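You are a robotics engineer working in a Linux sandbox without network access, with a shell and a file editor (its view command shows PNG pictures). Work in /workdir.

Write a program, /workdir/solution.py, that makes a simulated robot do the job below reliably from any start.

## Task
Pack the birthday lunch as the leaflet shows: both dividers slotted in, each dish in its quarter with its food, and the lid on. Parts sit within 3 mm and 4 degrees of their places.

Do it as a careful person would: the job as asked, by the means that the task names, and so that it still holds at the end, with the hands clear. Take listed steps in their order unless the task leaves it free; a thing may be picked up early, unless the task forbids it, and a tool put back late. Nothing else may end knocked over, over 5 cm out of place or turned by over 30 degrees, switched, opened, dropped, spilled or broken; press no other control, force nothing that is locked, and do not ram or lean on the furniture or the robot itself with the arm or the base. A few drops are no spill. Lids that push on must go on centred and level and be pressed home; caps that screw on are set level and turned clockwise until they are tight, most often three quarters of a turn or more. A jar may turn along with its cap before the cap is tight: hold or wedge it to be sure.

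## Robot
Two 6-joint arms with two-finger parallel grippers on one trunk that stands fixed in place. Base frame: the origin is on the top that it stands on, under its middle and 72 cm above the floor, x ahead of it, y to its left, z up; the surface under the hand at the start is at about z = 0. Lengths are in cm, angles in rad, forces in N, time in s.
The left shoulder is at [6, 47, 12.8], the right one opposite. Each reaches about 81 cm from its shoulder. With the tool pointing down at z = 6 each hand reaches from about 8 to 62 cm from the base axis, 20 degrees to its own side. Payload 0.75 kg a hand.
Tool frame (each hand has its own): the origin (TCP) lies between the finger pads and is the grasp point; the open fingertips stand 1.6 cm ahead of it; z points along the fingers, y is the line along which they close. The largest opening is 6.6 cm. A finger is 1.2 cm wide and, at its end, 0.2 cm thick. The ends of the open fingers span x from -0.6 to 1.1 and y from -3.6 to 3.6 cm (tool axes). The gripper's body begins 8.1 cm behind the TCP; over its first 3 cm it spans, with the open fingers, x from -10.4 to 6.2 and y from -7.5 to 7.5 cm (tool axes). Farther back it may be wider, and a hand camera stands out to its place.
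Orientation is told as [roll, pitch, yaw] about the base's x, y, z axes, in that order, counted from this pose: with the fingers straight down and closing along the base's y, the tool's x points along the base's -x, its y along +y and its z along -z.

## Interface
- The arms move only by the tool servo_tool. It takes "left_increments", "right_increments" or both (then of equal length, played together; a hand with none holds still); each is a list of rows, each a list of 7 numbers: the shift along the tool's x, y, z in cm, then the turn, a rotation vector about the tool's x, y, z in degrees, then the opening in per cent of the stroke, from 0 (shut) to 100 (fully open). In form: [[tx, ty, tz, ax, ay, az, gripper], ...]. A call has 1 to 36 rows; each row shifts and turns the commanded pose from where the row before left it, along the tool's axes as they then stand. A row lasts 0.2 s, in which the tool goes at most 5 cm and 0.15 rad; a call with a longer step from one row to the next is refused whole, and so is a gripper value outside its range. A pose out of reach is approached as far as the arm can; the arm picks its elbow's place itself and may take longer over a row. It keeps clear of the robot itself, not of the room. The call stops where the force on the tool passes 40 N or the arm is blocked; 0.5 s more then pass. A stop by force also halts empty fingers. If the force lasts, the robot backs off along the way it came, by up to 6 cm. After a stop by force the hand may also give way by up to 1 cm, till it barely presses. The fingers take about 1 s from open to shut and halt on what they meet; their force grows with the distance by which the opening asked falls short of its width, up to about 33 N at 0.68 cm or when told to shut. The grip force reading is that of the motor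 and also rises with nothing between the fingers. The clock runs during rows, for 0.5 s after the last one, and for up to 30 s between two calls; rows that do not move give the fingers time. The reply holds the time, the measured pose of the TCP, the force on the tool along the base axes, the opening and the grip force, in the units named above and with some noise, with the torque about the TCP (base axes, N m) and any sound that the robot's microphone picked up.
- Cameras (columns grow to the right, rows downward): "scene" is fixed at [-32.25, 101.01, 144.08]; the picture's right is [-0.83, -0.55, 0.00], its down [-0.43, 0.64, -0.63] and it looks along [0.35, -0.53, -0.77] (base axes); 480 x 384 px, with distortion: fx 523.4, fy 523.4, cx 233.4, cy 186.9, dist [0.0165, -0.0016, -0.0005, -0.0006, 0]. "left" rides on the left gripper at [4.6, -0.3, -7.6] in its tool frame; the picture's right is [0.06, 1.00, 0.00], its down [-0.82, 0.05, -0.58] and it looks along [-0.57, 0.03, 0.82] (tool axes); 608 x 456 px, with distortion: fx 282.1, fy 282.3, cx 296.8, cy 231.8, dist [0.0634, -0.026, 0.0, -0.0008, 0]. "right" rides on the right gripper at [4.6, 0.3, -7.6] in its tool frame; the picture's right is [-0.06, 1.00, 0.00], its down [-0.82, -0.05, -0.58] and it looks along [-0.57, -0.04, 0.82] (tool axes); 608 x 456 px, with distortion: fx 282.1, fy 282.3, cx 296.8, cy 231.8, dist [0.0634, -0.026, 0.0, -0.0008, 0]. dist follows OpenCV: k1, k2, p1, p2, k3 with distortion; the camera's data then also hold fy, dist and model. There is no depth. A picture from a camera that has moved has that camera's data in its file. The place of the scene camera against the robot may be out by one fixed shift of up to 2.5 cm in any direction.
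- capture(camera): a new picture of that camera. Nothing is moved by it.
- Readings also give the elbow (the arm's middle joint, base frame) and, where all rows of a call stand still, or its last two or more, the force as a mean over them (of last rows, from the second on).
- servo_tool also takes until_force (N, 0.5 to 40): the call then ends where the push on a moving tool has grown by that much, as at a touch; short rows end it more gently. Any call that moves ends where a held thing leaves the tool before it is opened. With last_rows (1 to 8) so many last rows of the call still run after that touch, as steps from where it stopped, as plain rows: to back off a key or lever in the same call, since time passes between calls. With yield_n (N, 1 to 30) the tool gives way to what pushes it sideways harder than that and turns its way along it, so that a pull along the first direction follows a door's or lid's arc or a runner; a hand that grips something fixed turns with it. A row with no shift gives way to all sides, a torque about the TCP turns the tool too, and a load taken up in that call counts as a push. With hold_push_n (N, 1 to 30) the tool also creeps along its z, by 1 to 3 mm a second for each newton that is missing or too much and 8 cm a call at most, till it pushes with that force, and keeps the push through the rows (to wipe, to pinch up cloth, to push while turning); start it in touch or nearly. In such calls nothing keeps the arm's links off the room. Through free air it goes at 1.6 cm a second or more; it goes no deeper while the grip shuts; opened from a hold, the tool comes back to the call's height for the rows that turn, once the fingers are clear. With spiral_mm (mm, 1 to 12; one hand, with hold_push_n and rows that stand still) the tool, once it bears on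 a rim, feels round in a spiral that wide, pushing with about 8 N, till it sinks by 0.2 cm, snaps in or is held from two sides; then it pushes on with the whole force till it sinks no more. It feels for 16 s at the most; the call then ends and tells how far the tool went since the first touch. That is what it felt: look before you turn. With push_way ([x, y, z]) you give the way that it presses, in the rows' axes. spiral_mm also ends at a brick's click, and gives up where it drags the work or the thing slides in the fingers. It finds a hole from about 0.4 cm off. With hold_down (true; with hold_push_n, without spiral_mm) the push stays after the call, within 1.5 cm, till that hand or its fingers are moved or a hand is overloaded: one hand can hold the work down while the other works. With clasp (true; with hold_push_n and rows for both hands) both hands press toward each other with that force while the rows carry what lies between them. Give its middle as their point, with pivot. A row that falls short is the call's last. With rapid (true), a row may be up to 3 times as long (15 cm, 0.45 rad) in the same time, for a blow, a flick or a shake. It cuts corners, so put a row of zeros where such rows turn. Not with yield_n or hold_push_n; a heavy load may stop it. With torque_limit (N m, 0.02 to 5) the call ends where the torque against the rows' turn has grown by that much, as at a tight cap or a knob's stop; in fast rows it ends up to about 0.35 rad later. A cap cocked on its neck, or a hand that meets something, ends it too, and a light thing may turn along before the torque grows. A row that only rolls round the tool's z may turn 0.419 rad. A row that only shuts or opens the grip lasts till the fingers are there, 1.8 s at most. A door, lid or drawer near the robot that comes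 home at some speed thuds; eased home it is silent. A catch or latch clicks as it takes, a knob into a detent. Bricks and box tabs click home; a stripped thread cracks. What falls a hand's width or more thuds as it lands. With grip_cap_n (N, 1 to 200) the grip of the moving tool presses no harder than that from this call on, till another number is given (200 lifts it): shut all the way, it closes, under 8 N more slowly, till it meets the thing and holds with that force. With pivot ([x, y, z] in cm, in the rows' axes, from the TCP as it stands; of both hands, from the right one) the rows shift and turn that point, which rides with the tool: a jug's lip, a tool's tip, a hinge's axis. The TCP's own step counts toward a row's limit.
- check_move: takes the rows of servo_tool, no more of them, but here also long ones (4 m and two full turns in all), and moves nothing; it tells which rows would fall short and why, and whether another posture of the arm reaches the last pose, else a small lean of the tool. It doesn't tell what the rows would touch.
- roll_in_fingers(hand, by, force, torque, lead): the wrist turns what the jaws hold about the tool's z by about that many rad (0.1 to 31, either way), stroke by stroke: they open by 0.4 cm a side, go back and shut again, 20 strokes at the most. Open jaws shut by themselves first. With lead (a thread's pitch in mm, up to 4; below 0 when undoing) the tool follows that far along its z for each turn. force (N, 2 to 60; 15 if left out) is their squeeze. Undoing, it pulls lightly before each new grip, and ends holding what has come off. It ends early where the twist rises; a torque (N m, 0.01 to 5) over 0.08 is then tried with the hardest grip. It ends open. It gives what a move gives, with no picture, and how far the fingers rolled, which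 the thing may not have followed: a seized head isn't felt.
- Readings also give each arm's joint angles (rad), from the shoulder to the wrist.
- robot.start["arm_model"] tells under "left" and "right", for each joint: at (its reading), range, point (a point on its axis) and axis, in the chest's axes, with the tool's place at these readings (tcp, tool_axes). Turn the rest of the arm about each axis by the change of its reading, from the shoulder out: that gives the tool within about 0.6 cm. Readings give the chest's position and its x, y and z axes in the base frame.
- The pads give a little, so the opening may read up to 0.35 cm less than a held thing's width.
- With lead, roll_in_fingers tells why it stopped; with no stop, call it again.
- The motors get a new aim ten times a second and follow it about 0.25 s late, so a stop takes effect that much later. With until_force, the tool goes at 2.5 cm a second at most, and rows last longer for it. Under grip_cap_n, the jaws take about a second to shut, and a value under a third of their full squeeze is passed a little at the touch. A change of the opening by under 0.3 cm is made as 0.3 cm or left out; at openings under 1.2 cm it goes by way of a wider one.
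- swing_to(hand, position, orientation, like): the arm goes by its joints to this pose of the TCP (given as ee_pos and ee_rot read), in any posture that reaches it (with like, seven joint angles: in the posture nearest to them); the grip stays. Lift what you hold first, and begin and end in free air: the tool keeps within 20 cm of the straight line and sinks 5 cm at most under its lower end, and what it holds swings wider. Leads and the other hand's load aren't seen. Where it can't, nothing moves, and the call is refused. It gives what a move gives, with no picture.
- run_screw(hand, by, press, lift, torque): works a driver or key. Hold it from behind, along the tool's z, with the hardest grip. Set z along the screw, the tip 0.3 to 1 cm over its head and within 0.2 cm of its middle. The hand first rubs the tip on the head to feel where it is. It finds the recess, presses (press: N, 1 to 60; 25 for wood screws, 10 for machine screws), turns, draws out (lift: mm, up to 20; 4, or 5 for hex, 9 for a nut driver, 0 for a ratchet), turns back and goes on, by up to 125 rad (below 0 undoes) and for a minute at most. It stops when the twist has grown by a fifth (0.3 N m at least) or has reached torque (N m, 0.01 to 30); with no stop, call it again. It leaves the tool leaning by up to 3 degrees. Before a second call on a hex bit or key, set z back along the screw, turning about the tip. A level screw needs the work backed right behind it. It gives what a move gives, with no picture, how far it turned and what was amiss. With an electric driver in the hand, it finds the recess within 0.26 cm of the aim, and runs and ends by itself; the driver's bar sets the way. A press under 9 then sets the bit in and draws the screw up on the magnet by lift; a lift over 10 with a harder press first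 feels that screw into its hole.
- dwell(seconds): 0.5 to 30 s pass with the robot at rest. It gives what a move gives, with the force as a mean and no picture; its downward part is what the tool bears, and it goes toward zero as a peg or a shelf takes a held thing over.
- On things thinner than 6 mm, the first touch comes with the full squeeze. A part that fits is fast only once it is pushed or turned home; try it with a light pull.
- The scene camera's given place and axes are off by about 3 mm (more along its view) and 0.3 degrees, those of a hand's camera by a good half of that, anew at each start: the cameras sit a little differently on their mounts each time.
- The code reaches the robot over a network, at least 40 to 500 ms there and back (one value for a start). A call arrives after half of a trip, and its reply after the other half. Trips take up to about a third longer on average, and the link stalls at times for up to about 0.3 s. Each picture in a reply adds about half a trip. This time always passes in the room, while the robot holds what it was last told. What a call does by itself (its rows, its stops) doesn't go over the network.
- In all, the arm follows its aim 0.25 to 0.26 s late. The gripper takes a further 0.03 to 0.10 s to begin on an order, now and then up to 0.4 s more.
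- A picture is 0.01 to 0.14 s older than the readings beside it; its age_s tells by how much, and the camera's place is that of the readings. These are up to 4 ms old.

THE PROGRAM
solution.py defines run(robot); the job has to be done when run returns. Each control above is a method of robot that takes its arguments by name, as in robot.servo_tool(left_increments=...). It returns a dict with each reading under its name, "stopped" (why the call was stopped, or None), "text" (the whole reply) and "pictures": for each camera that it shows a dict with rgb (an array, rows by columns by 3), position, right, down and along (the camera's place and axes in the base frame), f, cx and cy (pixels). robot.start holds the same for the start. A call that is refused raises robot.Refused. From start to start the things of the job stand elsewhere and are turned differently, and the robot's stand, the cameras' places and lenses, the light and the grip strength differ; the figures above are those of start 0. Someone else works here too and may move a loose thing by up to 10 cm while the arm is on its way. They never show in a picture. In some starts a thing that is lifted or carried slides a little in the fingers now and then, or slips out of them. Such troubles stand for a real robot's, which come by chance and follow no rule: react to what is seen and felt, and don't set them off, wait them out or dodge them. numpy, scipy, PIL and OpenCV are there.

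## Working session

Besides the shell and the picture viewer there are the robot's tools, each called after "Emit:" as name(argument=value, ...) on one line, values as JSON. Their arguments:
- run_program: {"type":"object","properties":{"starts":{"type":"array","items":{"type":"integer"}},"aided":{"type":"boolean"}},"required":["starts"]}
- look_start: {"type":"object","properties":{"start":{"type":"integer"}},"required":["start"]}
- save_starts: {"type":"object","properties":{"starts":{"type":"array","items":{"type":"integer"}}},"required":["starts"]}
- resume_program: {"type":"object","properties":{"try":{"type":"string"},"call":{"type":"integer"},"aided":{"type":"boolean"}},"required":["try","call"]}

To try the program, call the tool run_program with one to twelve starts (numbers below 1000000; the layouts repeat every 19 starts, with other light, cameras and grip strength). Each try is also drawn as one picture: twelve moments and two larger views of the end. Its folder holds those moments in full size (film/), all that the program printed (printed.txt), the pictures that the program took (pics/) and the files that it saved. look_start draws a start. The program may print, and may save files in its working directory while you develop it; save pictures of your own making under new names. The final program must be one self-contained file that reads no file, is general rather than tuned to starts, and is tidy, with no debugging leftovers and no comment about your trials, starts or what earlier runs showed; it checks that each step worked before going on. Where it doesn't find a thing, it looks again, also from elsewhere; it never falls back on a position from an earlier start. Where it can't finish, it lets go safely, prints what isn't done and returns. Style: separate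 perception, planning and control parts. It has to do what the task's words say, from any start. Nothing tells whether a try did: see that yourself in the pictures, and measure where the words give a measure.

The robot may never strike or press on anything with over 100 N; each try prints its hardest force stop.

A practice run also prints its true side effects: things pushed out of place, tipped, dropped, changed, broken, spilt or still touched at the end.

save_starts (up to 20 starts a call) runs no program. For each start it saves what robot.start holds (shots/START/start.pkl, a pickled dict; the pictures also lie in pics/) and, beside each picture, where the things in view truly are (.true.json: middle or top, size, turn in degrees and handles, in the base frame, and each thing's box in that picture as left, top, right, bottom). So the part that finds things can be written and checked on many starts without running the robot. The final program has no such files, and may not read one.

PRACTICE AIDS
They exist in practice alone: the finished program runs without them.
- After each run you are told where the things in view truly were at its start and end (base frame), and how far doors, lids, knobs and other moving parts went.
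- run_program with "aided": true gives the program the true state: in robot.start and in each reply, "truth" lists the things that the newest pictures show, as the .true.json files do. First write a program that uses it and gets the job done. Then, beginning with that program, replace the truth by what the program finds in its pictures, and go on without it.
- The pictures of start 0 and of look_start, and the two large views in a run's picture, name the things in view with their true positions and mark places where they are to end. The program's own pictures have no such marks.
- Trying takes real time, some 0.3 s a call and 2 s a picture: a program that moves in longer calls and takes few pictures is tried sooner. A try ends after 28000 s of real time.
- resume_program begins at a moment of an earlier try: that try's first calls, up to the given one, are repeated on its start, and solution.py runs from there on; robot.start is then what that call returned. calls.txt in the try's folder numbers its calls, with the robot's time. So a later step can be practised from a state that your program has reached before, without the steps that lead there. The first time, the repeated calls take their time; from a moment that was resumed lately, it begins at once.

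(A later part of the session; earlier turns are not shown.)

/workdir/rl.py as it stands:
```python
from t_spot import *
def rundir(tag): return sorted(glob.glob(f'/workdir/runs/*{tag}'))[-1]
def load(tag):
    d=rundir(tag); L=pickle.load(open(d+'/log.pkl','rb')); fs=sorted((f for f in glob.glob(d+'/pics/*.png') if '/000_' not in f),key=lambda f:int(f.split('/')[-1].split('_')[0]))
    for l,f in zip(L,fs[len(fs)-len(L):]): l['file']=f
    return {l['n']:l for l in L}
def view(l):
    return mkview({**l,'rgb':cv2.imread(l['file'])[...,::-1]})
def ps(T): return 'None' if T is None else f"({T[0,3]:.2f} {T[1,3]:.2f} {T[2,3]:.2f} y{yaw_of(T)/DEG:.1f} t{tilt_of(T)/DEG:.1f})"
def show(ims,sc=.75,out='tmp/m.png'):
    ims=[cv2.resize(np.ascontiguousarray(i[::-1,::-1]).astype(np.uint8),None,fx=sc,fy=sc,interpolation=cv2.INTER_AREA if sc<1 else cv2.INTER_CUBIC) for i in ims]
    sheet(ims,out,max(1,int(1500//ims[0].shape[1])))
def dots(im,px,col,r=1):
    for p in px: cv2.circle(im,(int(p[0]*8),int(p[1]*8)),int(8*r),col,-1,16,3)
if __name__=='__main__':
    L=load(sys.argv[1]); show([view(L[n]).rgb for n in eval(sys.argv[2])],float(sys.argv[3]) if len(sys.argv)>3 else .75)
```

Emit:
resume_program(try="runs/036_start162", call=61, aided=true)

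```text
start 162: the program ran to its end; ended at 128 s after 1 calls; force stops 0; side effects: shokado long is still touched; picture: runs/038_start162/film.png
truly, at the start (base frame, cm): lacquer lunch case middle [27.3, -7.3, 2.8], turned -91.0 degrees; long divider middle [29.1, -25.6, 2.8], turned 0.0 degrees; short divider middle [29.1, -30.0, 2.8], turned 0.0 degrees; blue oblong dish middle [44.5, 30.5, 1.8], turned -102.0 degrees; green oblong dish middle [42.0, 18.2, 1.8], turned -102.0 degrees; white round dish middle [35.8, 28.2, 2.2], turned -102.0 degrees; pink round dish middle [33.3, 15.9, 2.2], turned -102.0 degrees; grilled salmon piece middle [25.8, 34.8, 1.8], turned -102.0 degrees; omelette slice middle [22.5, 37.3, 2.0], turned -82.0 degrees; omelette slice middle [15.2, 23.6, 1.2], turned 66.0 degrees; simmered pumpkin piece middle [36.1, 40.2, 1.9], turned -129.0 degrees; moulded rice middle [29.0, 22.6, 2.4], turned -102.0 degrees; lacquer lid middle [30.5, -43.5, 1.5], turned 0.0 degrees; cypress serving board middle [33.4, 24.6, 0.4], turned -102.0 degrees; birthday lunch leaflet middle [57.2, -9.5, 13.3], turned -86.0 degrees; divider stand middle [29.1, -27.8, 1.0], turned 0.0 degrees
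truly, at the end (base frame, cm): lacquer lunch case middle [27.4, -4.9, 2.8], turned -91.0 degrees; long divider middle [27.3, -5.4, 5.0], turned -90.0 degrees; short divider middle [29.1, -30.1, 2.8], turned -1.0 degrees; blue oblong dish middle [44.5, 30.5, 1.8], turned -102.0 degrees; green oblong dish middle [42.0, 18.2, 1.8], turned -102.0 degrees; white round dish middle [35.8, 28.2, 2.2], turned -102.0 degrees; pink round dish middle [33.3, 15.9, 2.2], turned -102.0 degrees; grilled salmon piece middle [25.8, 34.8, 1.8], turned -102.0 degrees; omelette slice middle [22.5, 37.3, 2.0], turned -82.0 degrees; omelette slice middle [15.2, 23.6, 1.2], turned 66.0 degrees; simmered pumpkin piece middle [36.1, 40.2, 1.9], turned -129.0 degrees; moulded rice middle [29.0, 22.6, 2.4], turned -102.0 degrees; lacquer lid middle [30.5, -43.5, 1.5], turned 0.0 degrees; divider stand middle [29.1, -27.9, 1.0], turned -1.0 degrees; cypress serving board middle [33.4, 24.6, 0.4], turned -102.0 degrees; birthday lunch leaflet middle [57.2, -9.5, 13.3], turned -86.0 degrees
{'time': 127.8, 'right_ee_pos': [27.08, -8.39, 7.39], 'right_ee_rot': [0.026, -0.058, 1.434], 'right_ft_force': [-3.8, -7.1, 15.9], 'right_moment': [-0.05, 0.1, -0.02], 'right_grip_width': 0.41, 'stopped': None}
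now {'name': 'lacquer lunch case', 'centre': [27.4, -4.9, 2.8], 'yaw': -91.0, 'tilt': 0, 'foot_top_z': [0.0, 5.5]}
now {'name': 'long divider', 'centre': [27.3, -5.4, 5.0], 'yaw': -90.0, 'tilt': 13, 'foot_top_z': [0.6, 9.5]}
```

Emit:
resume_program(try="runs/036_start162", call=62, aided=true)

```text
start 162: the program ran to its end; ended at 130 s after 1 calls; force stops 0; side effects: shokado long is still touched; picture: runs/039_start162/film.png
truly, at the start (base frame, cm): lacquer lunch case middle [27.3, -7.3, 2.8], turned -91.0 degrees; long divider middle [29.1, -25.6, 2.8], turned 0.0 degrees; short divider middle [29.1, -30.0, 2.8], turned 0.0 degrees; blue oblong dish middle [44.5, 30.5, 1.8], turned -102.0 degrees; green oblong dish middle [42.0, 18.2, 1.8], turned -102.0 degrees; white round dish middle [35.8, 28.2, 2.2], turned -102.0 degrees; pink round dish middle [33.3, 15.9, 2.2], turned -102.0 degrees; grilled salmon piece middle [25.8, 34.8, 1.8], turned -102.0 degrees; omelette slice middle [22.5, 37.3, 2.0], turned -82.0 degrees; omelette slice middle [15.2, 23.6, 1.2], turned 66.0 degrees; simmered pumpkin piece middle [36.1, 40.2, 1.9], turned -129.0 degrees; moulded rice middle [29.0, 22.6, 2.4], turned -102.0 degrees; lacquer lid middle [30.5, -43.5, 1.5], turned 0.0 degrees; cypress serving board middle [33.4, 24.6, 0.4], turned -102.0 degrees; birthday lunch leaflet middle [57.2, -9.5, 13.3], turned -86.0 degrees; divider stand middle [29.1, -27.8, 1.0], turned 0.0 degrees
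truly, at the end (base frame, cm): lacquer lunch case middle [27.4, -4.9, 2.8], turned -91.0 degrees; long divider middle [27.3, -5.6, 5.1], turned -91.0 degrees; short divider middle [29.1, -30.1, 2.8], turned -1.0 degrees; blue oblong dish middle [44.5, 30.5, 1.8], turned -102.0 degrees; green oblong dish middle [42.0, 18.2, 1.8], turned -102.0 degrees; white round dish middle [35.8, 28.2, 2.2], turned -102.0 degrees; pink round dish middle [33.3, 15.9, 2.2], turned -102.0 degrees; grilled salmon piece middle [25.8, 34.8, 1.8], turned -102.0 degrees; omelette slice middle [22.5, 37.3, 2.0], turned -82.0 degrees; omelette slice middle [15.2, 23.6, 1.2], turned 66.0 degrees; simmered pumpkin piece middle [36.1, 40.2, 1.9], turned -129.0 degrees; moulded rice middle [29.0, 22.6, 2.4], turned -102.0 degrees; lacquer lid middle [30.5, -43.5, 1.5], turned 0.0 degrees; divider stand middle [29.1, -27.9, 1.0], turned -1.0 degrees; cypress serving board middle [33.4, 24.6, 0.4], turned -102.0 degrees; birthday lunch leaflet middle [57.2, -9.5, 13.3], turned -86.0 degrees
{'time': 129.7, 'right_ee_pos': [26.98, -8.53, 7.38], 'right_ee_rot': [0.028, -0.053, 1.436], 'right_ft_force': [-0.6, -1.3, 0.6], 'right_moment': [0.09, -0.01, -0.01], 'right_grip_width': 0.41, 'stopped': "stopped in row 5 (right hand): the force on the tool changed by as much as was asked; the commanded pose now lies on the row's line, as far along as the tool got"}
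now {'name': 'lacquer lunch case', 'centre': [27.4, -4.9, 2.8], 'yaw': -91.0, 'tilt': 0, 'foot_top_z': [0.0, 5.5]}
now {'name': 'long divider', 'centre': [27.3, -5.6, 5.1], 'yaw': -91.0, 'tilt': 13, 'foot_top_z': [0.6, 9.6]}
```

Emit:
resume_program(try="runs/036_start162", call=64, aided=true)

```text
start 162: the program ran to its end; ended at 133 s after 1 calls; force stops 0; side effects: shokado long is still touched; picture: runs/040_start162/film.png
truly, at the start (base frame, cm): lacquer lunch case middle [27.3, -7.3, 2.8], turned -91.0 degrees; long divider middle [29.1, -25.6, 2.8], turned 0.0 degrees; short divider middle [29.1, -30.0, 2.8], turned 0.0 degrees; blue oblong dish middle [44.5, 30.5, 1.8], turned -102.0 degrees; green oblong dish middle [42.0, 18.2, 1.8], turned -102.0 degrees; white round dish middle [35.8, 28.2, 2.2], turned -102.0 degrees; pink round dish middle [33.3, 15.9, 2.2], turned -102.0 degrees; grilled salmon piece middle [25.8, 34.8, 1.8], turned -102.0 degrees; omelette slice middle [22.5, 37.3, 2.0], turned -82.0 degrees; omelette slice middle [15.2, 23.6, 1.2], turned 66.0 degrees; simmered pumpkin piece middle [36.1, 40.2, 1.9], turned -129.0 degrees; moulded rice middle [29.0, 22.6, 2.4], turned -102.0 degrees; lacquer lid middle [30.5, -43.5, 1.5], turned 0.0 degrees; cypress serving board middle [33.4, 24.6, 0.4], turned -102.0 degrees; birthday lunch leaflet middle [57.2, -9.5, 13.3], turned -86.0 degrees; divider stand middle [29.1, -27.8, 1.0], turned 0.0 degrees
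truly, at the end (base frame, cm): lacquer lunch case middle [27.4, -4.9, 2.8], turned -91.0 degrees; long divider middle [27.4, -5.6, 8.3], turned -91.0 degrees; short divider middle [29.1, -30.1, 2.8], turned -1.0 degrees; blue oblong dish middle [44.5, 30.5, 1.8], turned -102.0 degrees; green oblong dish middle [42.0, 18.2, 1.8], turned -102.0 degrees; white round dish middle [35.8, 28.2, 2.2], turned -102.0 degrees; pink round dish middle [33.3, 15.9, 2.2], turned -102.0 degrees; grilled salmon piece middle [25.8, 34.8, 1.8], turned -102.0 degrees; omelette slice middle [22.5, 37.3, 2.0], turned -82.0 degrees; omelette slice middle [15.2, 23.6, 1.2], turned 66.0 degrees; simmered pumpkin piece middle [36.1, 40.2, 1.9], turned -129.0 degrees; moulded rice middle [29.0, 22.6, 2.4], turned -102.0 degrees; lacquer lid middle [30.5, -43.5, 1.5], turned 0.0 degrees; divider stand middle [29.1, -27.9, 1.0], turned -1.0 degrees; cypress serving board middle [33.4, 24.6, 0.4], turned -102.0 degrees; birthday lunch leaflet middle [57.2, -9.5, 13.3], turned -86.0 degrees
{'time': 132.4, 'right_ee_pos': [27.07, -8.42, 10.55], 'right_ee_rot': [0.026, -0.049, 1.436], 'right_ft_force': [0.6, 0.7, -0.8], 'right_moment': [0.05, 0.01, -0.02], 'right_grip_width': 0.41, 'stopped': None}
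now {'name': 'lacquer lunch case', 'centre': [27.4, -4.9, 2.8], 'yaw': -91.0, 'tilt': 0, 'foot_top_z': [0.0, 5.5]}
now {'name': 'long divider', 'centre': [27.4, -5.6, 8.3], 'yaw': -91.0, 'tilt': 13, 'foot_top_z': [3.7, 12.9]}
```

```bash
cd /workdir && cat src/e_fit.py src/c_view.py; cat t_in.py
```

```text
def silhouette(view, place, pieces, spacing=3.0):
    """Points on the outline of some convex pieces, spacing px apart, with their pixels and normals."""
    def flat(points):
        return (points[:, :2] - view.eye[:2]) / np.maximum(view.eye[2] - points[:, 2:], 0.1)

    loops, found = [], []
    for piece in pieces:
        points = apply(place, piece)
        order = cv2.convexHull(flat(points).astype(np.float32), returnPoints=False)[:, 0]
        loops.append(points[np.r_[order, order[0]]])
    for loop in loops:
        marks = np.r_[0, np.cumsum(length(np.diff(flat(loop), axis=0)))]
        count = int(np.clip(marks[-1] * view.focal[0] / spacing, 8, 500))
        along = np.interp((np.arange(count) + 0.5) / count * marks[-1], marks, np.arange(len(marks)))
        index = np.minimum(along.astype(int), len(loop) - 2)
        tangents = np.diff(loop, axis=0)[index]
        points = loop[index] + (along - index)[:, None] * tangents
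        free = np.ones(count, bool)
        for other in (flat(other) for other in loops if other is not loop):
            inward = unit(np.diff(other, axis=0))[:, ::-1] * (-1, 1)
            free &= (flat(points) @ inward.T - (other[:-1] * inward).sum(1)).min(1) < 1e-3
        found.append(np.hstack([points, unit(tangents), points - loop[:-1].mean(0)])[free])
    points, tangents, outward = np.hsplit(np.vstack(found), 3)
    return points, *image_normals(view, points, tangents, outward)


def patch_edges(view, place, patch, reach, blocked):
    """Searches for a patch's outline. For each of its points in view: the point, its normal, how
    far off the edge was found, how far that is trusted, and the paint just inside and outside.
    Last, for all its points, whether they are in view."""
    points, pixels, normals = silhouette(view, place, patch.pieces)
    seen = view.sees(pixels + 3 * normals) & view.sees(pixels - 3 * normals)
    if blocked and seen.any():
        seen[seen] = ~blocked(points[seen], view.eye)
    points, pixels, normals = points[seen], pixels[seen], normals[seen]
    offsets, lines = search_lines(pixels, normals, reach)
    strength = length(slope(view.sample(view.rgb, lines)))
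    paint = view.sample(view.paint(patch.paints), lines)
    inside, outside = (uniform_filter1d(paint, 5, axis=1, mode="nearest")[:, np.clip(
        np.arange(len(offsets)) + shift, 0, len(offsets) - 1)] for shift in (-5, 5))
    contrast = np.maximum(inside - outside, 0) + (0.12 if reach < 4 else 0)
    merit = contrast * np.sqrt(strength) * (strength > 2.5) / (1 + (offsets / (reach + 1)) ** 2)
    offset, merit = best_peaks(offsets, strength, merit, view.sees(lines))
    middle = len(offsets) // 2
    return points, normals, offset, np.clip(merit - 0.15, 0, 1), inside[:, middle], outside[:, middle], seen


@dataclass
class Sighting:
    place: np.ndarray
    score: float      # 0 to 1: how well edges and paints bear the place out
    seen: float       # the share of the outline that was in view


def evenly(normals):
    """Weights by which each side of an outline counts about the same, be it long or short."""
    facing = (normals @ normals.T > 0.87).sum(1)
    return 16 / (facing + 6)


# Further unknowns of a fit: how far two pictures disagree (x, y), and how much blur widens an outline (px).
NUISANCES = (0.04, 0.04, 0.4)


def fit(kind, views, guess, spread, reaches=(8, 5, 3, 2, 2), blocked=None, frame=None):
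    """The pose near a guess that fits the pictures best. The spread tells how far the guess may be
    off: three shifts and three turns in a frame, by default the base's axes at the thing's middle."""
    frame = pose(apply(guess, kind.middle)) if frame is None else frame
    axes = block_diag(frame[:3, :3], frame[:3, :3], np.eye(3))
    prior = axes @ np.diag(np.r_[spread, NUISANCES] ** -2) @ axes.T
    in_frame, state = inverse(frame) @ guess, np.zeros(9)
    sides = 2 * np.arange(len(views)) - len(views) + 1
    for reach in reaches:
        moved, found = nudged(frame, state[:6]), []
        for (view, side), patch in itertools.product(zip(views, sides), kind.patches):
            place = shifted(moved @ in_frame, side * np.r_[state[6:8], 0])
            if (patch.paints or reach < 4) and patch.shows_at(kind.slope_to(place, view.eye)):
                points, normals, *edges = patch_edges(view, place, patch, reach, blocked)
                rows = edge_jacobian(view, points, normals, moved[:3, 3])
                rows = np.c_[rows, side * rows[:, :2], np.ones(len(rows))]
                found.append((rows, evenly(normals), np.full(len(rows), bool(patch.paints)), *edges))
        jacobian, weights, painted, offset, trust, inside, outside, seen = map(np.concatenate, zip(*found))
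        if np.count_nonzero(trust) < 12:
            return Sighting(guess, 0.0, seen.mean())
        change, offset, noise = np.zeros(9), offset - state[8], max(1.2, reach / 2.5)
        for scale in np.geomspace(reach + 1, max(reach / 3, 1.2), 5):
            weighted = jacobian.T * trust * weights * robust(offset - jacobian @ change, scale) / noise ** 2
            change = np.linalg.solve(weighted @ jacobian + prior, weighted @ offset - prior @ state)
        state += change
    edges = np.average((trust > 0) * robust(offset - jacobian @ change, 2.0), weights=weights)
    paints = (inside - 0.5 * outside) @ (weights * painted) / max(weights @ painted, 1e-9)
    return Sighting(nudged(frame, state[:6]) @ in_frame, edges * np.sqrt(max(paints, 0)), seen.mean())


FAINT_MARKS = 0.8


def facing_by_marks(kind, views, place):
    """Of a pose and the same turned end for end or upside down, the one that the lines on the top
    bear out best. A top that faces the eye and shows no lines counts against a pose."""
    shades = [view.rgb[..., 1:].mean(2) for view in views]
    ridges = [kind.mark_shade * (cv2.GaussianBlur(shade, (0, 0), 0.8) - cv2.GaussianBlur(shade, (0, 0), 2.5))
              for shade in shades]

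    def evidence(option):
        total = 0.0
        for view, ridge in zip(views, ridges):
            if kind.slope_to(option, view.eye) > 0.2:
                nearby = [view.project(apply(option, kind.marks + (x, y, 0)))
                          for x, y in itertools.product((-0.06, 0, 0.06), repeat=2)]
                total += max(np.mean((np.clip(view.sample(ridge, pixels), 0, 8) - FAINT_MARKS) * view.sees(pixels))
                             for pixels in nearby)
        return total

    yaw = kind.solids[0].yaw
    axes = (0 * UP, UP, heading(yaw), heading(yaw + np.pi / 2))
    return max((kind.half_turned(place, axis) for axis in axes), key=evidence)


def facing_by_topping(kind, views, place):
    """Of a pose and the same with top and foot swapped, the one at which the topping shows."""
    def evidence(option):
        points = apply(option, np.vstack(kind.topping.pieces))
        return sum(np.sum(view.paint(kind.topping.paints) * view.hull_mask(points)) for view in views)

    swapped = kind.half_turned(place, heading(0))
    return swapped if evidence(swapped) > evidence(place) + 5 else place


CELL = 0.35


def spot(kind, view, level, count=3):
    """Likely upright poses of a kind of thing on the given level, by its paints: (score, pose)."""
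    xs = np.arange(2.0, 58.0, CELL)
    ys = view.eye[1] + np.arange(-42.0, 42.0, CELL)
    grid = np.stack([*np.meshgrid(xs, ys), np.zeros((len(ys), len(xs)))], -1)
    yaws = np.arange(0, kind.period - 1e-6, 9 * DEG if kind.solids[0].half[0] > 6 else 18 * DEG) if kind.period else [0]
    patches = [patch for patch in kind.patches if patch.paints and patch.shows_at(1)]
    scores = np.zeros((len(yaws), len(ys), len(xs)), np.float32)
    for patch in patches:
        heights = np.vstack(patch.pieces)[:, 2]
        points = grid + (level + 0.75 * heights.max() + 0.25 * heights.min()) * UP
        pixels = view.project(points)
        evidence = ((view.sample(view.paint(patch.paints), pixels) - 0.35) * view.sees(pixels)).astype(np.float32)
        for k, yaw in enumerate(yaws):
            scores[k] += cv2.filter2D(evidence, -1, stencil(patch, yaw), borderType=cv2.BORDER_CONSTANT) / len(patches)
    best, found = scores.max(0), []
    for _ in range(count):
        row, column = np.unravel_index(best.argmax(), best.shape)
        place = flat_pose(xs[column], ys[row], level, yaws[scores[:, row, column].argmax()])
        found.append((float(best[row, column]), place))
        best[length(grid[..., :2] - place[:2, 3]) < 2.4] = -1
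    return found


def stencil(patch, yaw):
    """Weights that add up the evidence on a patch's plan, less that on a band round it."""
    half = int(length(np.vstack(patch.pieces)[:, :2]).max() / CELL) + 5
    plan = np.zeros((2 * half + 1, 2 * half + 1), np.uint8)
    for piece in patch.pieces:
        cells = apply(flat_pose(0, 0, 0, yaw), piece)[:, :2] / CELL + half
        cv2.fillConvexPoly(plan, cv2.convexHull(np.round(16 * cells).astype(np.int32)), 1, shift=4)
    distance = cv2.distanceTransform(1 - plan, cv2.DIST_L2, 3)
    band = (distance > 1) & (distance < 4.5)
    return (plan / plan.sum() - band / band.sum()).astype(np.float32)


# =====================================================================================
# Perception
# =====================================================================================

# One finger in the tool frame, with the jaws shut: its two convex pieces, and three
# straight edges by which the camera's mount is measured.
FINGERTIP = 1.6
PAD = np.array([0.33, 0, 1.15])
FINGER_PIECES = (
    np.array([[.85, 0, 1.65], [-.2, 0, 1.6], [.85, .32, 1.65], [2.1, .5, -4.1], [2.05, 2.6, -4.1],
              [-2.7, .7, -5.5], [-2.7, 2.8, -5.5]]),
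    np.array([[2.1, .5, -4.1], [2.1, 2.75, -4.1], [2.7, .55, -4.7], [2.7, 2.75, -4.7], [2.9, .6, -5.4],
              [2.9, 2.8, -5.4], [2.1, .7, -6.2], [2.1, 2.8, -6.2], [-2.7, .7, -5.5], [-2.7, 2.8, -5.5]]))
FINGER_EDGES = (((-.359, .066, 1.0), (-1.771, .449, -3.0), 30),
                ((.946, .548, 1.0), (1.658, 1.905, -2.4), 30),
                ((.2, .004, 1.601), (.7, .02, 1.64), 6))


def on_finger(points, side, width):
    return (np.asarray(points) + (0, width / 2, 0)) * (1, side, 1)


class View:
    """A hand camera's picture, with the arm's joints, tool pose and opening when it was taken."""

    def __init__(self, picture, hand, q, tool, mount, width):
        self.rgb = np.asarray(picture["rgb"], np.float32)
        self.focal = np.array([picture["f"], picture.get("fy", picture["f"])])
        self.centre = np.array([picture["cx"], picture["cy"]])
        self.dist = np.asarray(picture.get("dist", np.zeros(5)), float)
        self.hand, self.q, self.tool, self.width, self.painted = hand, q, tool, width, {}
        self.remount(mount)

    def remount(self, mount):
        """Sets the camera's pose in the tool frame."""
        self.mount = mount
        self.hidden = self.finger_mask()

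    @property
    def camera(self):
        return self.tool @ self.mount

    @property
    def eye(self):
        return self.camera[:3, 3]

    def lens(self, points):
        """Pixels of points that are given in the camera's frame."""
        xy = points[..., :2] / np.maximum(points[..., 2:], 0.05)
        x, y = xy[..., 0], xy[..., 1]
        k1, k2, p1, p2, k3 = self.dist
        r2 = np.minimum(x * x + y * y, 2.2)
        gain = 1 + r2 * (k1 + r2 * (k2 + r2 * k3))
        bent = np.stack([x * gain + 2 * p1 * x * y + p2 * (r2 + 2 * x * x),
                         y * gain + p1 * (r2 + 2 * y * y) + 2 * p2 * x * y], -1)
        return bent * self.focal + self.centre

    def project(self, points):
        return self.lens(apply(inverse(self.camera), points))

    def on_level(self, pixels, z):
        """Where the rays through the pixels meet the level z."""
        matrix = np.array([[self.focal[0], 0, self.centre[0]], [0, self.focal[1], self.centre[1]], [0, 0, 1]])
        xy = cv2.undistortPoints(np.asarray(pixels, float).reshape(-1, 1, 2), matrix, self.dist)[:, 0]
        rays = np.c_[xy, np.ones(len(xy))] @ self.camera[:3, :3].T
        return self.eye + rays * ((z - self.eye[2]) / np.minimum(rays[:, 2], -0.02))[:, None]

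    def hide(self, points):
        """Leaves the hull of some points out of what is looked at."""
        self.hidden = self.hidden | cv2.dilate(self.hull_mask(points), np.ones((9, 9), np.uint8))

    def hull_mask(self, points):
        """The pixels that the convex hull of some points covers."""
        mask = np.zeros(self.rgb.shape[:2], np.uint8)
        pixels = np.clip(self.project(points), -2e4, 2e4)
        cv2.fillConvexPoly(mask, cv2.convexHull(np.round(pixels).astype(np.int32)), 1)
        return mask

    def finger_mask(self):
        mask = np.zeros(self.rgb.shape[:2], np.uint8)
        for side, piece in itertools.product((1, -1), FINGER_PIECES):
            mask |= self.hull_mask(apply(self.tool, on_finger(piece, side, self.width)))
        return cv2.dilate(mask, np.ones((5, 5), np.uint8))

    def sample(self, image, pixels):
        if image.ndim == 3:
            return np.stack([self.sample(image[..., k], pixels) for k in range(3)], -1)
        return map_coordinates(image, [pixels[..., 1], pixels[..., 0]], order=1, mode="nearest")

    def paint(self, names):
        """For each pixel, how far (0 to 1) it shows one of these paints."""
        if names == LIT and names not in self.painted:
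            shade = cv2.GaussianBlur(np.log(self.rgb[..., :2] + 12).sum(2), (0, 0), 0.7)
            self.painted[LIT] = np.clip(4 * cv2.morphologyEx(shade, cv2.MORPH_TOPHAT, np.ones((15, 15))), 0, 1)
        if names not in self.painted:
            hsv = cv2.cvtColor(cv2.GaussianBlur(self.rgb, (0, 0), 0.6) / 255, cv2.COLOR_RGB2HSV)
            hsv[..., 0] = (hsv[..., 0] + 70) % 360 - 70
            hsv[..., 2] /= np.percentile(hsv[..., 2][self.hidden == 0], 85)
            out = np.zeros(self.hidden.shape, np.float32)
            for name in names:
                *ranges, softness = PAINTS[name]
                low, high = np.array(ranges, np.float32).T
                margin = np.minimum(hsv - low, high - hsv) / np.float32([7, softness, 0.16])
                out += np.clip(margin + 0.5, 0, 1).prod(2)
            self.painted[names] = np.minimum(out, 1)
        return self.painted[names]

    def sees(self, pixels, hidden=None):
        hidden = self.hidden if hidden is None else hidden
        return map_coordinates(hidden, [pixels[..., 1], pixels[..., 0]], order=0, cval=1) == 0


STEP_PX = 0.5


def search_lines(pixels, normals, reach):
    """Offsets along the normals, and the pixels that lie at them."""
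    offsets = np.arange(-reach - 3, reach + 3.01, STEP_PX)
    return offsets, pixels[:, None] + offsets[None, :, None] * normals[:, None]


def slope(profiles):
    return gaussian_filter1d(profiles, 1.6, order=1, axis=1, mode="nearest") / STEP_PX


def best_peaks(offsets, strength, merit, seen):
    """On each line, the place and the merit of the best peak of strength."""
    peak = np.zeros(strength.shape, bool)
    peak[:, 4:-4] = ((strength[:, 1:-1] >= strength[:, :-2]) & (strength[:, 1:-1] > strength[:, 2:]))[:, 3:-3]
    merit = np.where(peak & (maximum_filter1d((~seen).astype(np.uint8), 7, axis=1) == 0), merit, 0)
    rows, k = np.arange(len(merit)), np.clip(merit.argmax(1), 1, len(offsets) - 2)
    a, b, c = strength[rows, k - 1], strength[rows, k], strength[rows, k + 1]
    fine = np.clip(0.5 * (a - c) / np.minimum(a - 2 * b + c, -1e-9), -1, 1)
    return offsets[k] + STEP_PX * fine, merit[rows, k]


def image_normals(view, points, tangents, outward):
    """Pixels of edge points, and the picture's unit normals there that point outward."""
    pixels = view.project(points)
    along = view.project(points + 0.01 * tangents) - pixels
    normals = unit(np.c_[along[:, 1], -along[:, 0]])
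    side = ((view.project(points + 0.01 * outward) - pixels) * normals).sum(1)
    return pixels, normals * np.where(side < 0, -1, 1)[:, None]


def edge_jacobian(view, points, normals, origin):
    """Shift of edge points along their normals (px) for a step of the body about origin."""
    pixels = view.project(points)
    by_shift = np.stack([((view.project(points + 1e-3 * axis) - pixels) * normals).sum(1) / 1e-3
                         for axis in np.eye(3)], 1)
    return np.hstack([by_shift, np.cross(points - origin, by_shift)])


def robust(residuals, scale):
    return 1 / (1 + (residuals / scale) ** 2) ** 2


def measure_mount(views):
    """The camera's true pose in the tool frame, from the fingers' edges in some pictures."""
    given, step = views[0].mount, np.zeros(6)
    prior = np.diag([1 / 0.25 ** 2] * 3 + [1 / 0.002 ** 2] * 3)
    ends = [(np.linspace(a, b, n), np.tile(np.subtract(b, a), (n, 1))) for a, b, n in FINGER_EDGES]
    points, tangents = (np.vstack(part) for part in zip(*ends))
    for reach in (24, 14, 8, 4, 3, 3):
        found = []
        for view, side in itertools.product(views, (1, -1)):
            view.mount = inverse(nudged(pose(), step)) @ given
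            world = apply(view.tool, on_finger(points, side, view.width))
            outward = world - apply(view.tool, on_finger([.3, .3, -1], side, view.width))
            along = (tangents * (1, side, 1)) @ view.tool[:3, :3].T
            pixels, normals = image_normals(view, world, along, outward)
            offsets, lines = search_lines(pixels, normals, reach)
            profiles = view.sample(view.rgb.mean(2), lines)
            rise = slope(profiles)
            dark_so_far = np.roll(np.maximum.accumulate(profiles, axis=1), 5, axis=1) < 100
            inside = view.sees(lines, np.zeros_like(view.hidden))
            offset, merit = best_peaks(offsets, rise, rise * dark_so_far, inside)
            jacobian = edge_jacobian(view, world, normals, view.tool[:3, 3])
            jacobian = jacobian @ np.kron(np.eye(2), view.tool[:3, :3])
            found.append(np.c_[jacobian, offset][merit > 8])
        found = np.vstack(found)
        jacobian, offset, change = found[:, :6], found[:, 6], np.zeros(6)
        for scale in np.geomspace(reach, max(reach / 6, 0.7), 8):
            weights = robust(offset - jacobian @ change, scale)
            weighted = jacobian.T * weights
            change = np.linalg.solve(weighted @ jacobian + prior, weighted @ offset - prior @ step)
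        step += change
    if weights.sum() < 40:
        raise Trouble("the fingers are not plain in the hand's pictures")
    return inverse(nudged(pose(), step)) @ given


# offline evaluation of in-case / on-board sightings against truth
from rl import *
import re
def tpose(t):
    return flat_pose(t['centre'][0],t['centre'][1],t['foot_top_z'][0],t['yaw']*DEG)
def cases(tag,words=('locate','seated')):
    L=load(tag); ns=sorted(L); out=[]
    for line in open(rundir(tag)+'/events.txt'):
        m=re.match(r'(\d+) (locate|seated) (.*) [lr] (None|[\d.]+/[\d.]+ \((\S+) (\S+) (\S+) y(\S+) t(\S+)\))',line)
        if not m or m[2] not in words or int(m[1]) not in L: continue
        i=ns.index(int(m[1])); l=L[ns[i]]
        est=None if m[4]=='None' else flat_pose(*map(float,m.group(5,6,7)),float(m[8])*DEG)
        out.append(dict(n=ns[i],name=m[3],ls=[L[ns[i-1]],l],est=est,case=L[ns[min(i+1,len(ns)-1)]]['case'],how=m[2]))
    return out
def truth_of(c,near):
    ts=[t for l in c['ls'][::-1] for t in l['truth']]
    tc=[t for t in ts if 'lunch case' in t['name']]; tt=[t for t in ts if t['name']==NAMES[c['name']]]
    if not tt: return None,None
    return tpose(min(tt,key=lambda t:length(np.array(t['centre'])-near[:3,3]))), tpose(tc[0]) if tc else None
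class FakeCal:
    kinematics={}
    def __init__(s,case): s.case=case
def mkworld(l,case):
    w=World(FakeCal(case)); w.case_known=True
    for t,(name,place,packed,trust) in zip(w.things,l['things']): t.place,t.packed,t.trust=place,packed,trust
    return w
def pick(w,c):
    ts=[t for t in w.things if t.name==c['name']]
    if len(ts)==1: return ts[0]
    if c['est'] is None: return None
    return min(ts,key=lambda t:99 if t.place is None else length(w.place(t)[:3,3]-c['est'][:3,3]))
def evaluate(tags,names=None,incase=True,quiet=False):
    from collections import defaultdict
    R=defaultdict(list)
    for tag in tags:
        for c in cases(tag):
            if names and not any(n in c['name'] for n in names): continue
            w=mkworld(c['ls'][1],c['case']); t=pick(w,c)
            if t is None or t.place is None or (t.packed is not None)!=incase: continue
            vs=[view(l) for l in c['ls']]
            s=w.locate_seated(t,vs) if c['how']=='seated' else w.locate(t,vs)
            if s is None: print(tag,c['n'],c['name'],None); continue
            T,C=truth_of(c,s.place)
            if T is None or C is None and incase: continue
            if incase:
                if abs(wrap(yaw_of(C)-yaw_of(c['case'])))>2: C=C@flat_pose(0,0,0,np.pi)
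                a,b=inverse(c['case'])@s.place,inverse(C)@T
            else: a,b=s.place,T
            e=np.r_[a[:3,3]-b[:3,3],wrap(yaw_of(a)-yaw_of(b),t.kind.period or 1e-9)/DEG,tilt_of(a)/DEG,s.score,s.seen]
            R[tag,c['name']].append(e)
            if not quiet: print(tag,c['n'],c['name'],e)
    for k,v in R.items(): print(k[0][-7:],k[1].ljust(13),len(v),'mean',np.mean(v,0),'sd',np.std(v,0)[:4],'min',np.min(v,0)[5].round(2))
def overlay(v,kind,T,reach=3,blocked=None):
    im=v.rgb.astype(np.uint8).copy()
    for pa in kind.patches:
        P,nm,off,tr,_,_,_=patch_edges(v,T,pa,reach,blocked); px=v.project(P)
        dots(im,px[(tr>0)&(abs(off)<1)],(0,255,255),.6); dots(im,px[(tr>0)&(abs(off)>=1)],(255,255,0),.6); dots(im,px[tr==0],(255,0,255),.6)
    return im
```

Emit:
resume_program(try="runs/036_start162", call=51, aided=true)

```text
start 162: the program ran to its end; ended at 109 s after 1 calls; force stops 0; side effects: shokado long is still touched; picture: runs/041_start162/film.png
truly, at the start (base frame, cm): lacquer lunch case middle [27.3, -7.3, 2.8], turned -91.0 degrees; long divider middle [29.1, -25.6, 2.8], turned 0.0 degrees; short divider middle [29.1, -30.0, 2.8], turned 0.0 degrees; blue oblong dish middle [44.5, 30.5, 1.8], turned -102.0 degrees; green oblong dish middle [42.0, 18.2, 1.8], turned -102.0 degrees; white round dish middle [35.8, 28.2, 2.2], turned -102.0 degrees; pink round dish middle [33.3, 15.9, 2.2], turned -102.0 degrees; grilled salmon piece middle [25.8, 34.8, 1.8], turned -102.0 degrees; omelette slice middle [22.5, 37.3, 2.0], turned -82.0 degrees; omelette slice middle [15.2, 23.6, 1.2], turned 66.0 degrees; simmered pumpkin piece middle [36.1, 40.2, 1.9], turned -129.0 degrees; moulded rice middle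 [29.0, 22.6, 2.4], turned -102.0 degrees; lacquer lid middle [30.5, -43.5, 1.5], turned 0.0 degrees; cypress serving board middle [33.4, 24.6, 0.4], turned -102.0 degrees; birthday lunch leaflet middle [57.2, -9.5, 13.3], turned -86.0 degrees; divider stand middle [29.1, -27.8, 1.0], turned 0.0 degrees
truly, at the end (base frame, cm): lacquer lunch case middle [27.3, -7.3, 2.8], turned -91.0 degrees; long divider middle [27.3, -11.8, 6.7], turned -91.0 degrees; short divider middle [29.1, -30.1, 2.8], turned -1.0 degrees; blue oblong dish middle [44.5, 30.5, 1.8], turned -102.0 degrees; green oblong dish middle [42.0, 18.2, 1.8], turned -102.0 degrees; white round dish middle [35.8, 28.2, 2.2], turned -102.0 degrees; pink round dish middle [33.3, 15.9, 2.2], turned -102.0 degrees; grilled salmon piece middle [25.8, 34.8, 1.8], turned -102.0 degrees; omelette slice middle [22.5, 37.3, 2.0], turned -82.0 degrees; omelette slice middle [15.2, 23.6, 1.2], turned 66.0 degrees; simmered pumpkin piece middle [36.1, 40.2, 1.9], turned -129.0 degrees; moulded rice middle [29.0, 22.6, 2.4], turned -102.0 degrees; lacquer lid middle [30.5, -43.5, 1.5], turned 0.0 degrees; divider stand middle [29.1, -27.9, 1.0], turned -1.0 degrees; cypress serving board middle [33.4, 24.6, 0.4], turned -102.0 degrees; birthday lunch leaflet middle [57.2, -9.5, 13.3], turned -86.0 degrees
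{'time': 108.5, 'right_ee_pos': [26.96, -14.5, 9.6], 'right_ee_rot': [0.035, -0.038, 1.433], 'right_ft_force': [-1.5, -1.6, -1.1], 'right_moment': [0.0, -0.03, -0.01], 'right_grip_width': 0.41, 'stopped': None}
now {'name': 'lacquer lunch case', 'centre': [27.3, -7.3, 2.8], 'yaw': -91.0, 'tilt': 0, 'foot_top_z': [0.0, 5.5]}
now {'name': 'long divider', 'centre': [27.3, -11.8, 6.6], 'yaw': -91.0, 'tilt': 22, 'foot_top_z': [0.6, 12.7]}
```

```bash
cd /workdir && cat src/e_world.py; cat rl.py
```

```text
LYING_LEVEL = 0.6
BARE_STRIP = 15.8   # up to this far ahead, the table is the robot's own
FOUND = 0.5
SURE = 0.78
RESTINGS = [turn((np.pi / 2, 0, 0)), turn((0, np.pi / 2, 0)), turn((np.pi, 0, 0))]


def levelled(kind, place):
    """The pose without its tilt, with the thing's middle kept."""
    return pose(apply(place, kind.middle), turn(yaw_of(place) * UP)) @ pose(-kind.middle)


def other_attitudes(kind, upright):
    """Poses of a thing that leans or lies on another face, about where an upright one would be."""
    middle = apply(upright, kind.middle)
    for angle in np.arange(0, 360, 45) * DEG:
        yield pose(middle + 0.3 * UP, turn(24 * DEG * heading(angle)) @ upright[:3, :3]) @ pose(-kind.middle)
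    for resting, angle in itertools.product(RESTINGS, np.arange(0, 360, 30) * DEG):
        rise = np.ptp(kind.box @ resting[2]) / 2 - kind.middle[2]
        yield pose(middle + rise * UP, turn(angle * UP) @ upright[:3, :3] @ resting) @ pose(-kind.middle)


class World:
    """Where the case and the things are, as far as the pictures have shown."""

    def __init__(self, calibration):
        self.calibration, self.things, self.case_known = calibration, leaflet_steps(), False
        self.stands = {}
        self.fixtures = [(Solid((4.5, 4.5), 70, 4.5), pose()), (Solid((6, 6), 6, 6), pose())]
        for arm in calibration.kinematics.values():
            self.fixtures.append((Solid((10.5, 10.5), 22, 10.5), pose(arm.shoulder * (1, 1, 0))))

    # ---- what is known

    @property
    def case(self):
        return self.calibration.case

    def place(self, thing):
        return thing.place if thing.packed is None else self.case @ thing.packed

    def in_case(self, point, margin=0.0):
        return bool(np.all(np.abs(apply(inverse(self.case), point)[:2]) - margin < CASE_INNER))

    def note(self, thing, place, trust):
        thing.place, thing.trust, thing.packed = place, trust, None
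        if place is not None:
            thing.last = place
            thing.packed = inverse(self.case) @ place if self.in_case(apply(place, thing.kind.middle)) else None
            if thing.origin is None and thing.kind.seat != "plug":
                self.note_stand(thing)

    def note_stand(self, thing):
        """Takes the table round a thing to be covered by the stand or the board that it came on."""
        half = (13, 3.5) if thing.kind.seat == "slot" else (7, 7) if thing.kind.is_food else (12, 12)
        self.stands[thing] = Solid(half, 9, half[1]), flat_pose(*thing.place[:2, 3], -1, yaw_of(thing.place))

    def is_bare(self, points):
        """Whether the table itself lies under all these points."""
        outside = points[points[:, 0] > BARE_STRIP]
        return all(np.all(solid.distance(apply(inverse(place), outside)) > 0) for solid, place in self.stands.values())

    def goal(self, thing, share=0.5):
        """A thing's goal in the case's frame. Food goes a share of the way with a dish that is off."""
        if thing.dish is None or thing.dish.packed is None:
            return thing.goal
        return shifted(thing.goal, (thing.dish.packed - thing.dish.goal)[:3, 3] * (share, share, 0))

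    def goals(self, thing):
        """The goal in each of the turns that look the same. A dish with food in it keeps its turn."""
        if thing.packed is not None and any(food.dish is thing and food.packed is not None for food in self.things):
            off = wrap(yaw_of(thing.packed), thing.kind.repeat) if thing.kind.repeat else 0.0
            return [thing.goal @ flat_pose(0, 0, 0, yaw_of(thing.packed) - off)]
        return [self.goal(thing) @ flat_pose(0, 0, 0, yaw) for yaw in thing.kind.like_turns]

    def miss(self, thing):
        """How far a thing is from its goal: sideways, in height, in its turn and in its tilt.
        Food has to be right both in the case and in its dish."""
        if thing.packed is None:
            return np.full(4, np.inf)
        off = inverse(thing.goal) @ thing.packed
        aside = max(length((thing.packed - goal)[:2, 3]) for goal in (thing.goal, self.goal(thing, 1.0)))
        turned = abs(wrap(yaw_of(off), thing.kind.repeat)) if thing.kind.repeat else 0.0
        return np.array([aside, abs(off[2, 3]), turned, tilt_of(off)])

    def clearance(self, points, without=None):
        """How far each point is from all that is known, up to 3 cm."""
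        solids = self.fixtures + [(solid, self.case) for solid in CASE.solids if self.case_known]
        solids += [(solid, self.place(thing)) for thing in self.things for solid in thing.kind.solids
                   if thing is not without and thing.place is not None]
        flat = points.reshape(-1, 3)
        gaps, low, high = np.full(len(flat), 3.0), flat.min(0) - 3, flat.max(0) + 3
        for solid, place in solids:
            box = apply(place, solid.box)
            if np.all(box.max(0) > low) and np.all(box.min(0) < high):
                near = np.flatnonzero(flat[:, 2] < box[:, 2].max() + 3)
                gaps[near] = np.minimum(gaps[near], solid.distance(apply(inverse(place), flat[near])))
        return gaps.reshape(points.shape[:-1])

    def screen(self, thing):
        """A test for which points the other things hide from an eye."""
        def blocked(points, eye):
            rays = points[:, None] + unit(eye - points)[:, None] * np.arange(0.5, 7, 0.33)[:, None]
            return self.clearance(rays, thing).min(1) < 0.04
        return blocked

    # ---- the case

    def case_guesses(self, view):
        """Places of the case that a picture suggests, turned as the leaflet's reader sees it."""
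        for _, guess in spot(CASE, view, 0.0, 2):
            sighting = fit(CASE, [view], guess, (2, 2, 0.6, 0.05, 0.05, 0.2), (20, 12, 7, 4, 3))
            yaw = wrap(yaw_of(sighting.place) + np.pi / 2, np.pi) - np.pi / 2
            yield Sighting(flat_pose(*sighting.place[:2, 3], 0, yaw), sighting.score, sighting.seen)

    def find_case(self, views):
        """Takes the likeliest place of the case from some pictures. The leaflet leans behind it."""
        best = max((guess for view in views for guess in self.case_guesses(view)), key=lambda s: s.score * s.seen)
        self.calibration.loosen_case(3.0, 0.15, best.place)
        if not self.case_known:
            foot = pose((best.place[0, 3] + 18, best.place[1, 3] + 1, 0), turn((0, 28 * DEG, 0)))
            self.fixtures.append((Solid((10, 24), 32), foot @ pose((10, 0, 0))))
        self.case_known = True

    def register(self, view):
        """Ties the hand that took a picture to the case's rim in it. Tells whether that worked."""
        return self.calibration.register(view, (guess.place for guess in self.case_guesses(view)))

    # ---- the things

    def taken(self, thing, place):
        """The other thing that is known to be at this place, if there is one."""
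        middle = apply(place, thing.kind.middle)
        for other in self.things:
            if other is not thing and other.place is not None and other.kind.is_food == thing.kind.is_food:
                same = other.kind is thing.kind or other.packed is None
                if same and other.kind.solids[0].filled.distance(apply(inverse(self.place(other)), middle)) < 0.6:
                    return other
        return None

    def take_in(self, view, without=None):
        """Notes the loose things that a picture shows, and doubts those that it should show."""
        spread, reaches = (1, 1, 0.3, 0.03, 0.03, 0.3), (7, 4, 3, 2)
        loose = [thing for thing in self.things if thing.packed is None and thing is not without]
        for thing in loose:
            if thing.place is not None and view.sees(view.project(apply(thing.place, thing.kind.middle[None])))[0]:
                sighting = fit(thing.kind, [view], thing.place, spread, (12, *reaches), self.screen(thing))
                if sighting.seen > 0.7 and sighting.score > FOUND:
                    self.note(thing, sighting.place, sighting.score)
                elif sighting.seen > 0.7:
                    thing.trust *= 0.7
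        for kind in dict.fromkeys(thing.kind for thing in loose):
            for likeness, guess in spot(kind, view, LYING_LEVEL):
                if likeness > 0.25 and not self.in_case(guess[:3, 3], 1.5):
                    sighting = fit(kind, [view], guess, spread, reaches)
                    weakest = min((thing for thing in loose if thing.kind is kind), key=lambda t: t.trust)
                    self.offer(weakest, sighting.place, sighting.score * min(1, sighting.seen / 0.8))

    def offer(self, thing, place, trust):
        """Notes a thing at a place, unless it or another thing there is known better."""
        other = self.taken(thing, place)
        if self.in_case(place[:3, 3], 1.5):
            return
        if trust > max(FOUND, thing.trust + 0.05) and (other is None or other.kind is not thing.kind):
            if other is None or trust > other.trust + 0.05:
                self.claim(thing, place, trust)

    def claim(self, thing, place, trust):
        other = self.taken(thing, place)
        if other is not None and other.packed is None:
            self.note(other, None, 0.0)
        self.note(thing, place, trust)

    def locate(self, thing, views):
        """The best sighting of a thing in some pictures, however it lies."""
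        kind, expected, blocked = thing.kind, self.place(thing), self.screen(thing)

        def merit(sighting):
            middle = apply(sighting.place, kind.middle)
            other = self.taken(thing, sighting.place)
            if other is not None and other.packed is not None or any(length(middle - p) < 2 for p in thing.not_at):
                return 0.0
            if self.in_case(middle, 1.5) and (kind.seat == "slot" or not thing.carries):
                return 0.0
            moved = expected is None or length(middle - apply(expected, kind.middle)) > 2
            sunk = max(-0.3 - apply(sighting.place, kind.surface)[:, 2].min(), 0)
            doubts = 0.04 * moved + 0.03 * tilt_of(sighting.place) + 0.4 * sunk + (0.35 * other.trust if other else 0)
            return sighting.score * min(1, sighting.seen / 0.5) - doubts

        def close_fit(seed):
            spread = (1, 1, 0.5, 0.15, 0.15, 0.3)
            return fit(self.looks(kind, seed), views, seed, spread, (14, 9, 6, 4, 3, 2, 2), blocked)

        spots = [place for likeness, place in spot(kind, views[0], LYING_LEVEL) if likeness > 0.12]
        known = (thing.last, thing.origin) if expected is None else (expected,)
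        seeds = spots + [place for place in known if place is not None]
        best = max(map(close_fit, seeds), key=merit, default=Sighting(pose(), 0.0, 0.0))
        if merit(best) < SURE:
            rough = [fit(kind, views[:1], seed, (1, 1, 0.3, 0.15, 0.15, 0.3), (10, 6, 4, 3))
                     for place in spots[:2] for seed in other_attitudes(kind, place)]
            best = max([best] + [close_fit(s.place) for s in sorted(rough, key=merit)[-4:]], key=merit)
        if merit(best) < FOUND - 0.05:
            return None
        if tilt_of(best.place) < 16 * DEG:
            best = self.at_rest(thing, views, best)
        if kind.marks is not None:
            best.place = facing_by_marks(kind, views, best.place)
        if kind.topping and abs(best.place[2, 2]) < 0.7:
            best.place = facing_by_topping(kind, views, best.place)
        return best

    def levels_under(self, thing, place):
        """The levels on which a thing that is seen at a place may stand, each with the doubt about it."""
        if self.in_case(place[:3, 3]):
            floors = [other.goal[2, 3] for other in self.things if thing.kind.is_food and other.dish
                      and other.dish.packed is not None and self.lies_over(place, other.dish)]
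            return [(max(floors, default=CASE_FLOOR), 0.0)]
        likeliest = 0 if self.is_bare(place[None, :3, 3]) else BOARD_HEIGHT
        habit = 0.05 if thing.kind.is_food else 0.22
        return [(level, 0.2 * abs(level - place[2, 3]) + habit * abs(level - likeliest)) for level in (0, BOARD_HEIGHT)]

    def lies_over(self, place, dish):
        x, y, _ = apply(inverse(self.place(dish)), place[:3, 3])
        return dish.kind.solids[0].filled.distance(np.array([x, y, 1.0])) < 0

    def at_rest(self, thing, views, sighting):
        """A sighting made upright and set on one of the known levels, if the pictures allow that."""
        upright = levelled(thing.kind, sighting.place)
        ray = views[0].eye - apply(upright, thing.kind.middle)

        def on_level(level, doubt):
            seed = shifted(upright, ray * (level - upright[2, 3]) / ray[2])
            return fit(self.looks(thing.kind, seed), views, seed, (0.5, 0.5, doubt, 0.003, 0.003, 0.1),
                       (10, 6, 3, 2, 2), self.screen(thing))

        resting = max(((on_level(level, 0.02), doubt) for level, doubt in self.levels_under(thing, upright)),
                      key=lambda option: option[0].score - option[1])[0]
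        if resting.score > 0.8 * sighting.score and abs(resting.place[2, 3] - upright[2, 3]) < 1.2:
            return resting
        return on_level(upright[2, 3], 0.3) if tilt_of(sighting.place) < 6 * DEG else sighting

    def locate_seated(self, thing, views):
        """The sighting of a divider that stands in the case or of the lid that lies on it."""
        place = self.place(thing)
        spread, along = (1, 1, 0.8, 0.06, 0.06, 0.06), 0.0
        if thing.kind.seat == "slot":   # the case's walls centre it along its length
            spread, along = (0.02, 0.8, 0.8, 0.003, 0.06, 0.06), apply(inverse(place), self.case[:3, 3])[0]
        seeds = [place @ pose((along, aside, 0)) for aside in (0, 0.9, -0.9)]
        best = max((fit(self.looks(thing.kind, place), views, seed, spread, (9, 6, 4, 3, 2, 2), frame=place)
                    for seed in seeds), key=lambda sighting: sighting.score)
        return best if best.score > FOUND - 0.1 else None

    def looks(self, kind, place):
        return kind.in_case if kind.in_case and self.in_case(place[:3, 3]) else kind

    def confirm(self, thing, view, doubt):
        """Finds a thing anew near its place, just before it is taken. A divider's ends are out of sight then."""
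        place = self.place(thing)
        spread = (0.01 if thing.kind.seat == "slot" else doubt, doubt, 0.03, 0.005, 0.005, doubt / 8)
        sighting = fit(self.looks(thing.kind, place), [view], place, spread, (14, 8, 5, 3, 2, 2), self.screen(thing),
                       levelled(thing.kind, place) @ pose(thing.kind.middle))
        if sighting.score < 0.5 * thing.trust:
            raise Trouble(f"the {thing.name} is no longer where it was")
        self.note(thing, sighting.place, thing.trust)
        return sighting


def seen_in_hand(kind, view, held):
    """A held thing's pose in the tool frame, from a picture and the pose that it is thought to
    have, and whether it has slid from there. A divider shows edge on, and the lid merges with the
    case: of these the picture tells no more than whether they have slid."""
    def attempt(seed, spread):
        return fit(kind, [view], view.tool @ seed, spread, (18, 10, 6, 4, 3, 2, 2), frame=view.tool @ pose(PAD))

    along = 0.03 if kind.seat == "slot" else 0.16
    aside, roll, spin = (0.06, 0.1, 0.03) if kind.hangs_by_wall else (0.04, 0.004, 0.012)
    firm = attempt(held, (along, aside, 0.05, roll, 0.006, spin))
    slid = max((attempt(pose(PAD + drop * UP, turn((0, swing * DEG, 0))) @ pose(-PAD) @ held,
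                        (2 * along, aside, 0.4, roll, 0.05, spin))
                for drop in (0.3, 1.0, 1.7) for swing in (0, 6, -6)), key=lambda sighting: sighting.score)
    gone = length(apply(slid.place, kind.box) - apply(firm.place, kind.box)).max()
    plainly = slid.score > max(firm.score + 0.25, FOUND) or slid.score > max(firm.score + 0.04, 0.85)
    if plainly and gone > (0.1 if kind.seat == "plain" else 0.5):
        return inverse(view.tool) @ slid.place, True
    return (inverse(view.tool) @ firm.place if kind.seat == "plain" and firm.score > 0.4 else held), False


from t_spot import *
def rundir(tag): return sorted(glob.glob(f'/workdir/runs/*{tag}'))[-1]
def load(tag):
    d=rundir(tag); L=pickle.load(open(d+'/log.pkl','rb')); fs=sorted((f for f in glob.glob(d+'/pics/*.png') if '/000_' not in f),key=lambda f:int(f.split('/')[-1].split('_')[0]))
    for l,f in zip(L,fs[len(fs)-len(L):]): l['file']=f
    return {l['n']:l for l in L}
def view(l):
    return mkview({**l,'rgb':cv2.imread(l['file'])[...,::-1]})
def ps(T): return 'None' if T is None else f"({T[0,3]:.2f} {T[1,3]:.2f} {T[2,3]:.2f} y{yaw_of(T)/DEG:.1f} t{tilt_of(T)/DEG:.1f})"
def show(ims,sc=.75,out='tmp/m.png'):
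    ims=[cv2.resize(np.ascontiguousarray(i[::-1,::-1]).astype(np.uint8),None,fx=sc,fy=sc,interpolation=cv2.INTER_AREA if sc<1 else cv2.INTER_CUBIC) for i in ims]
    sheet(ims,out,max(1,int(1500//ims[0].shape[1])))
def dots(im,px,col,r=1):
    for p in px: cv2.circle(im,(int(p[0]*8),int(p[1]*8)),int(8*r),col,-1,16,3)
if __name__=='__main__':
    L=load(sys.argv[1]); show([view(L[n]).rgb for n in eval(sys.argv[2])],float(sys.argv[3]) if len(sys.argv)>3 else .75)
```

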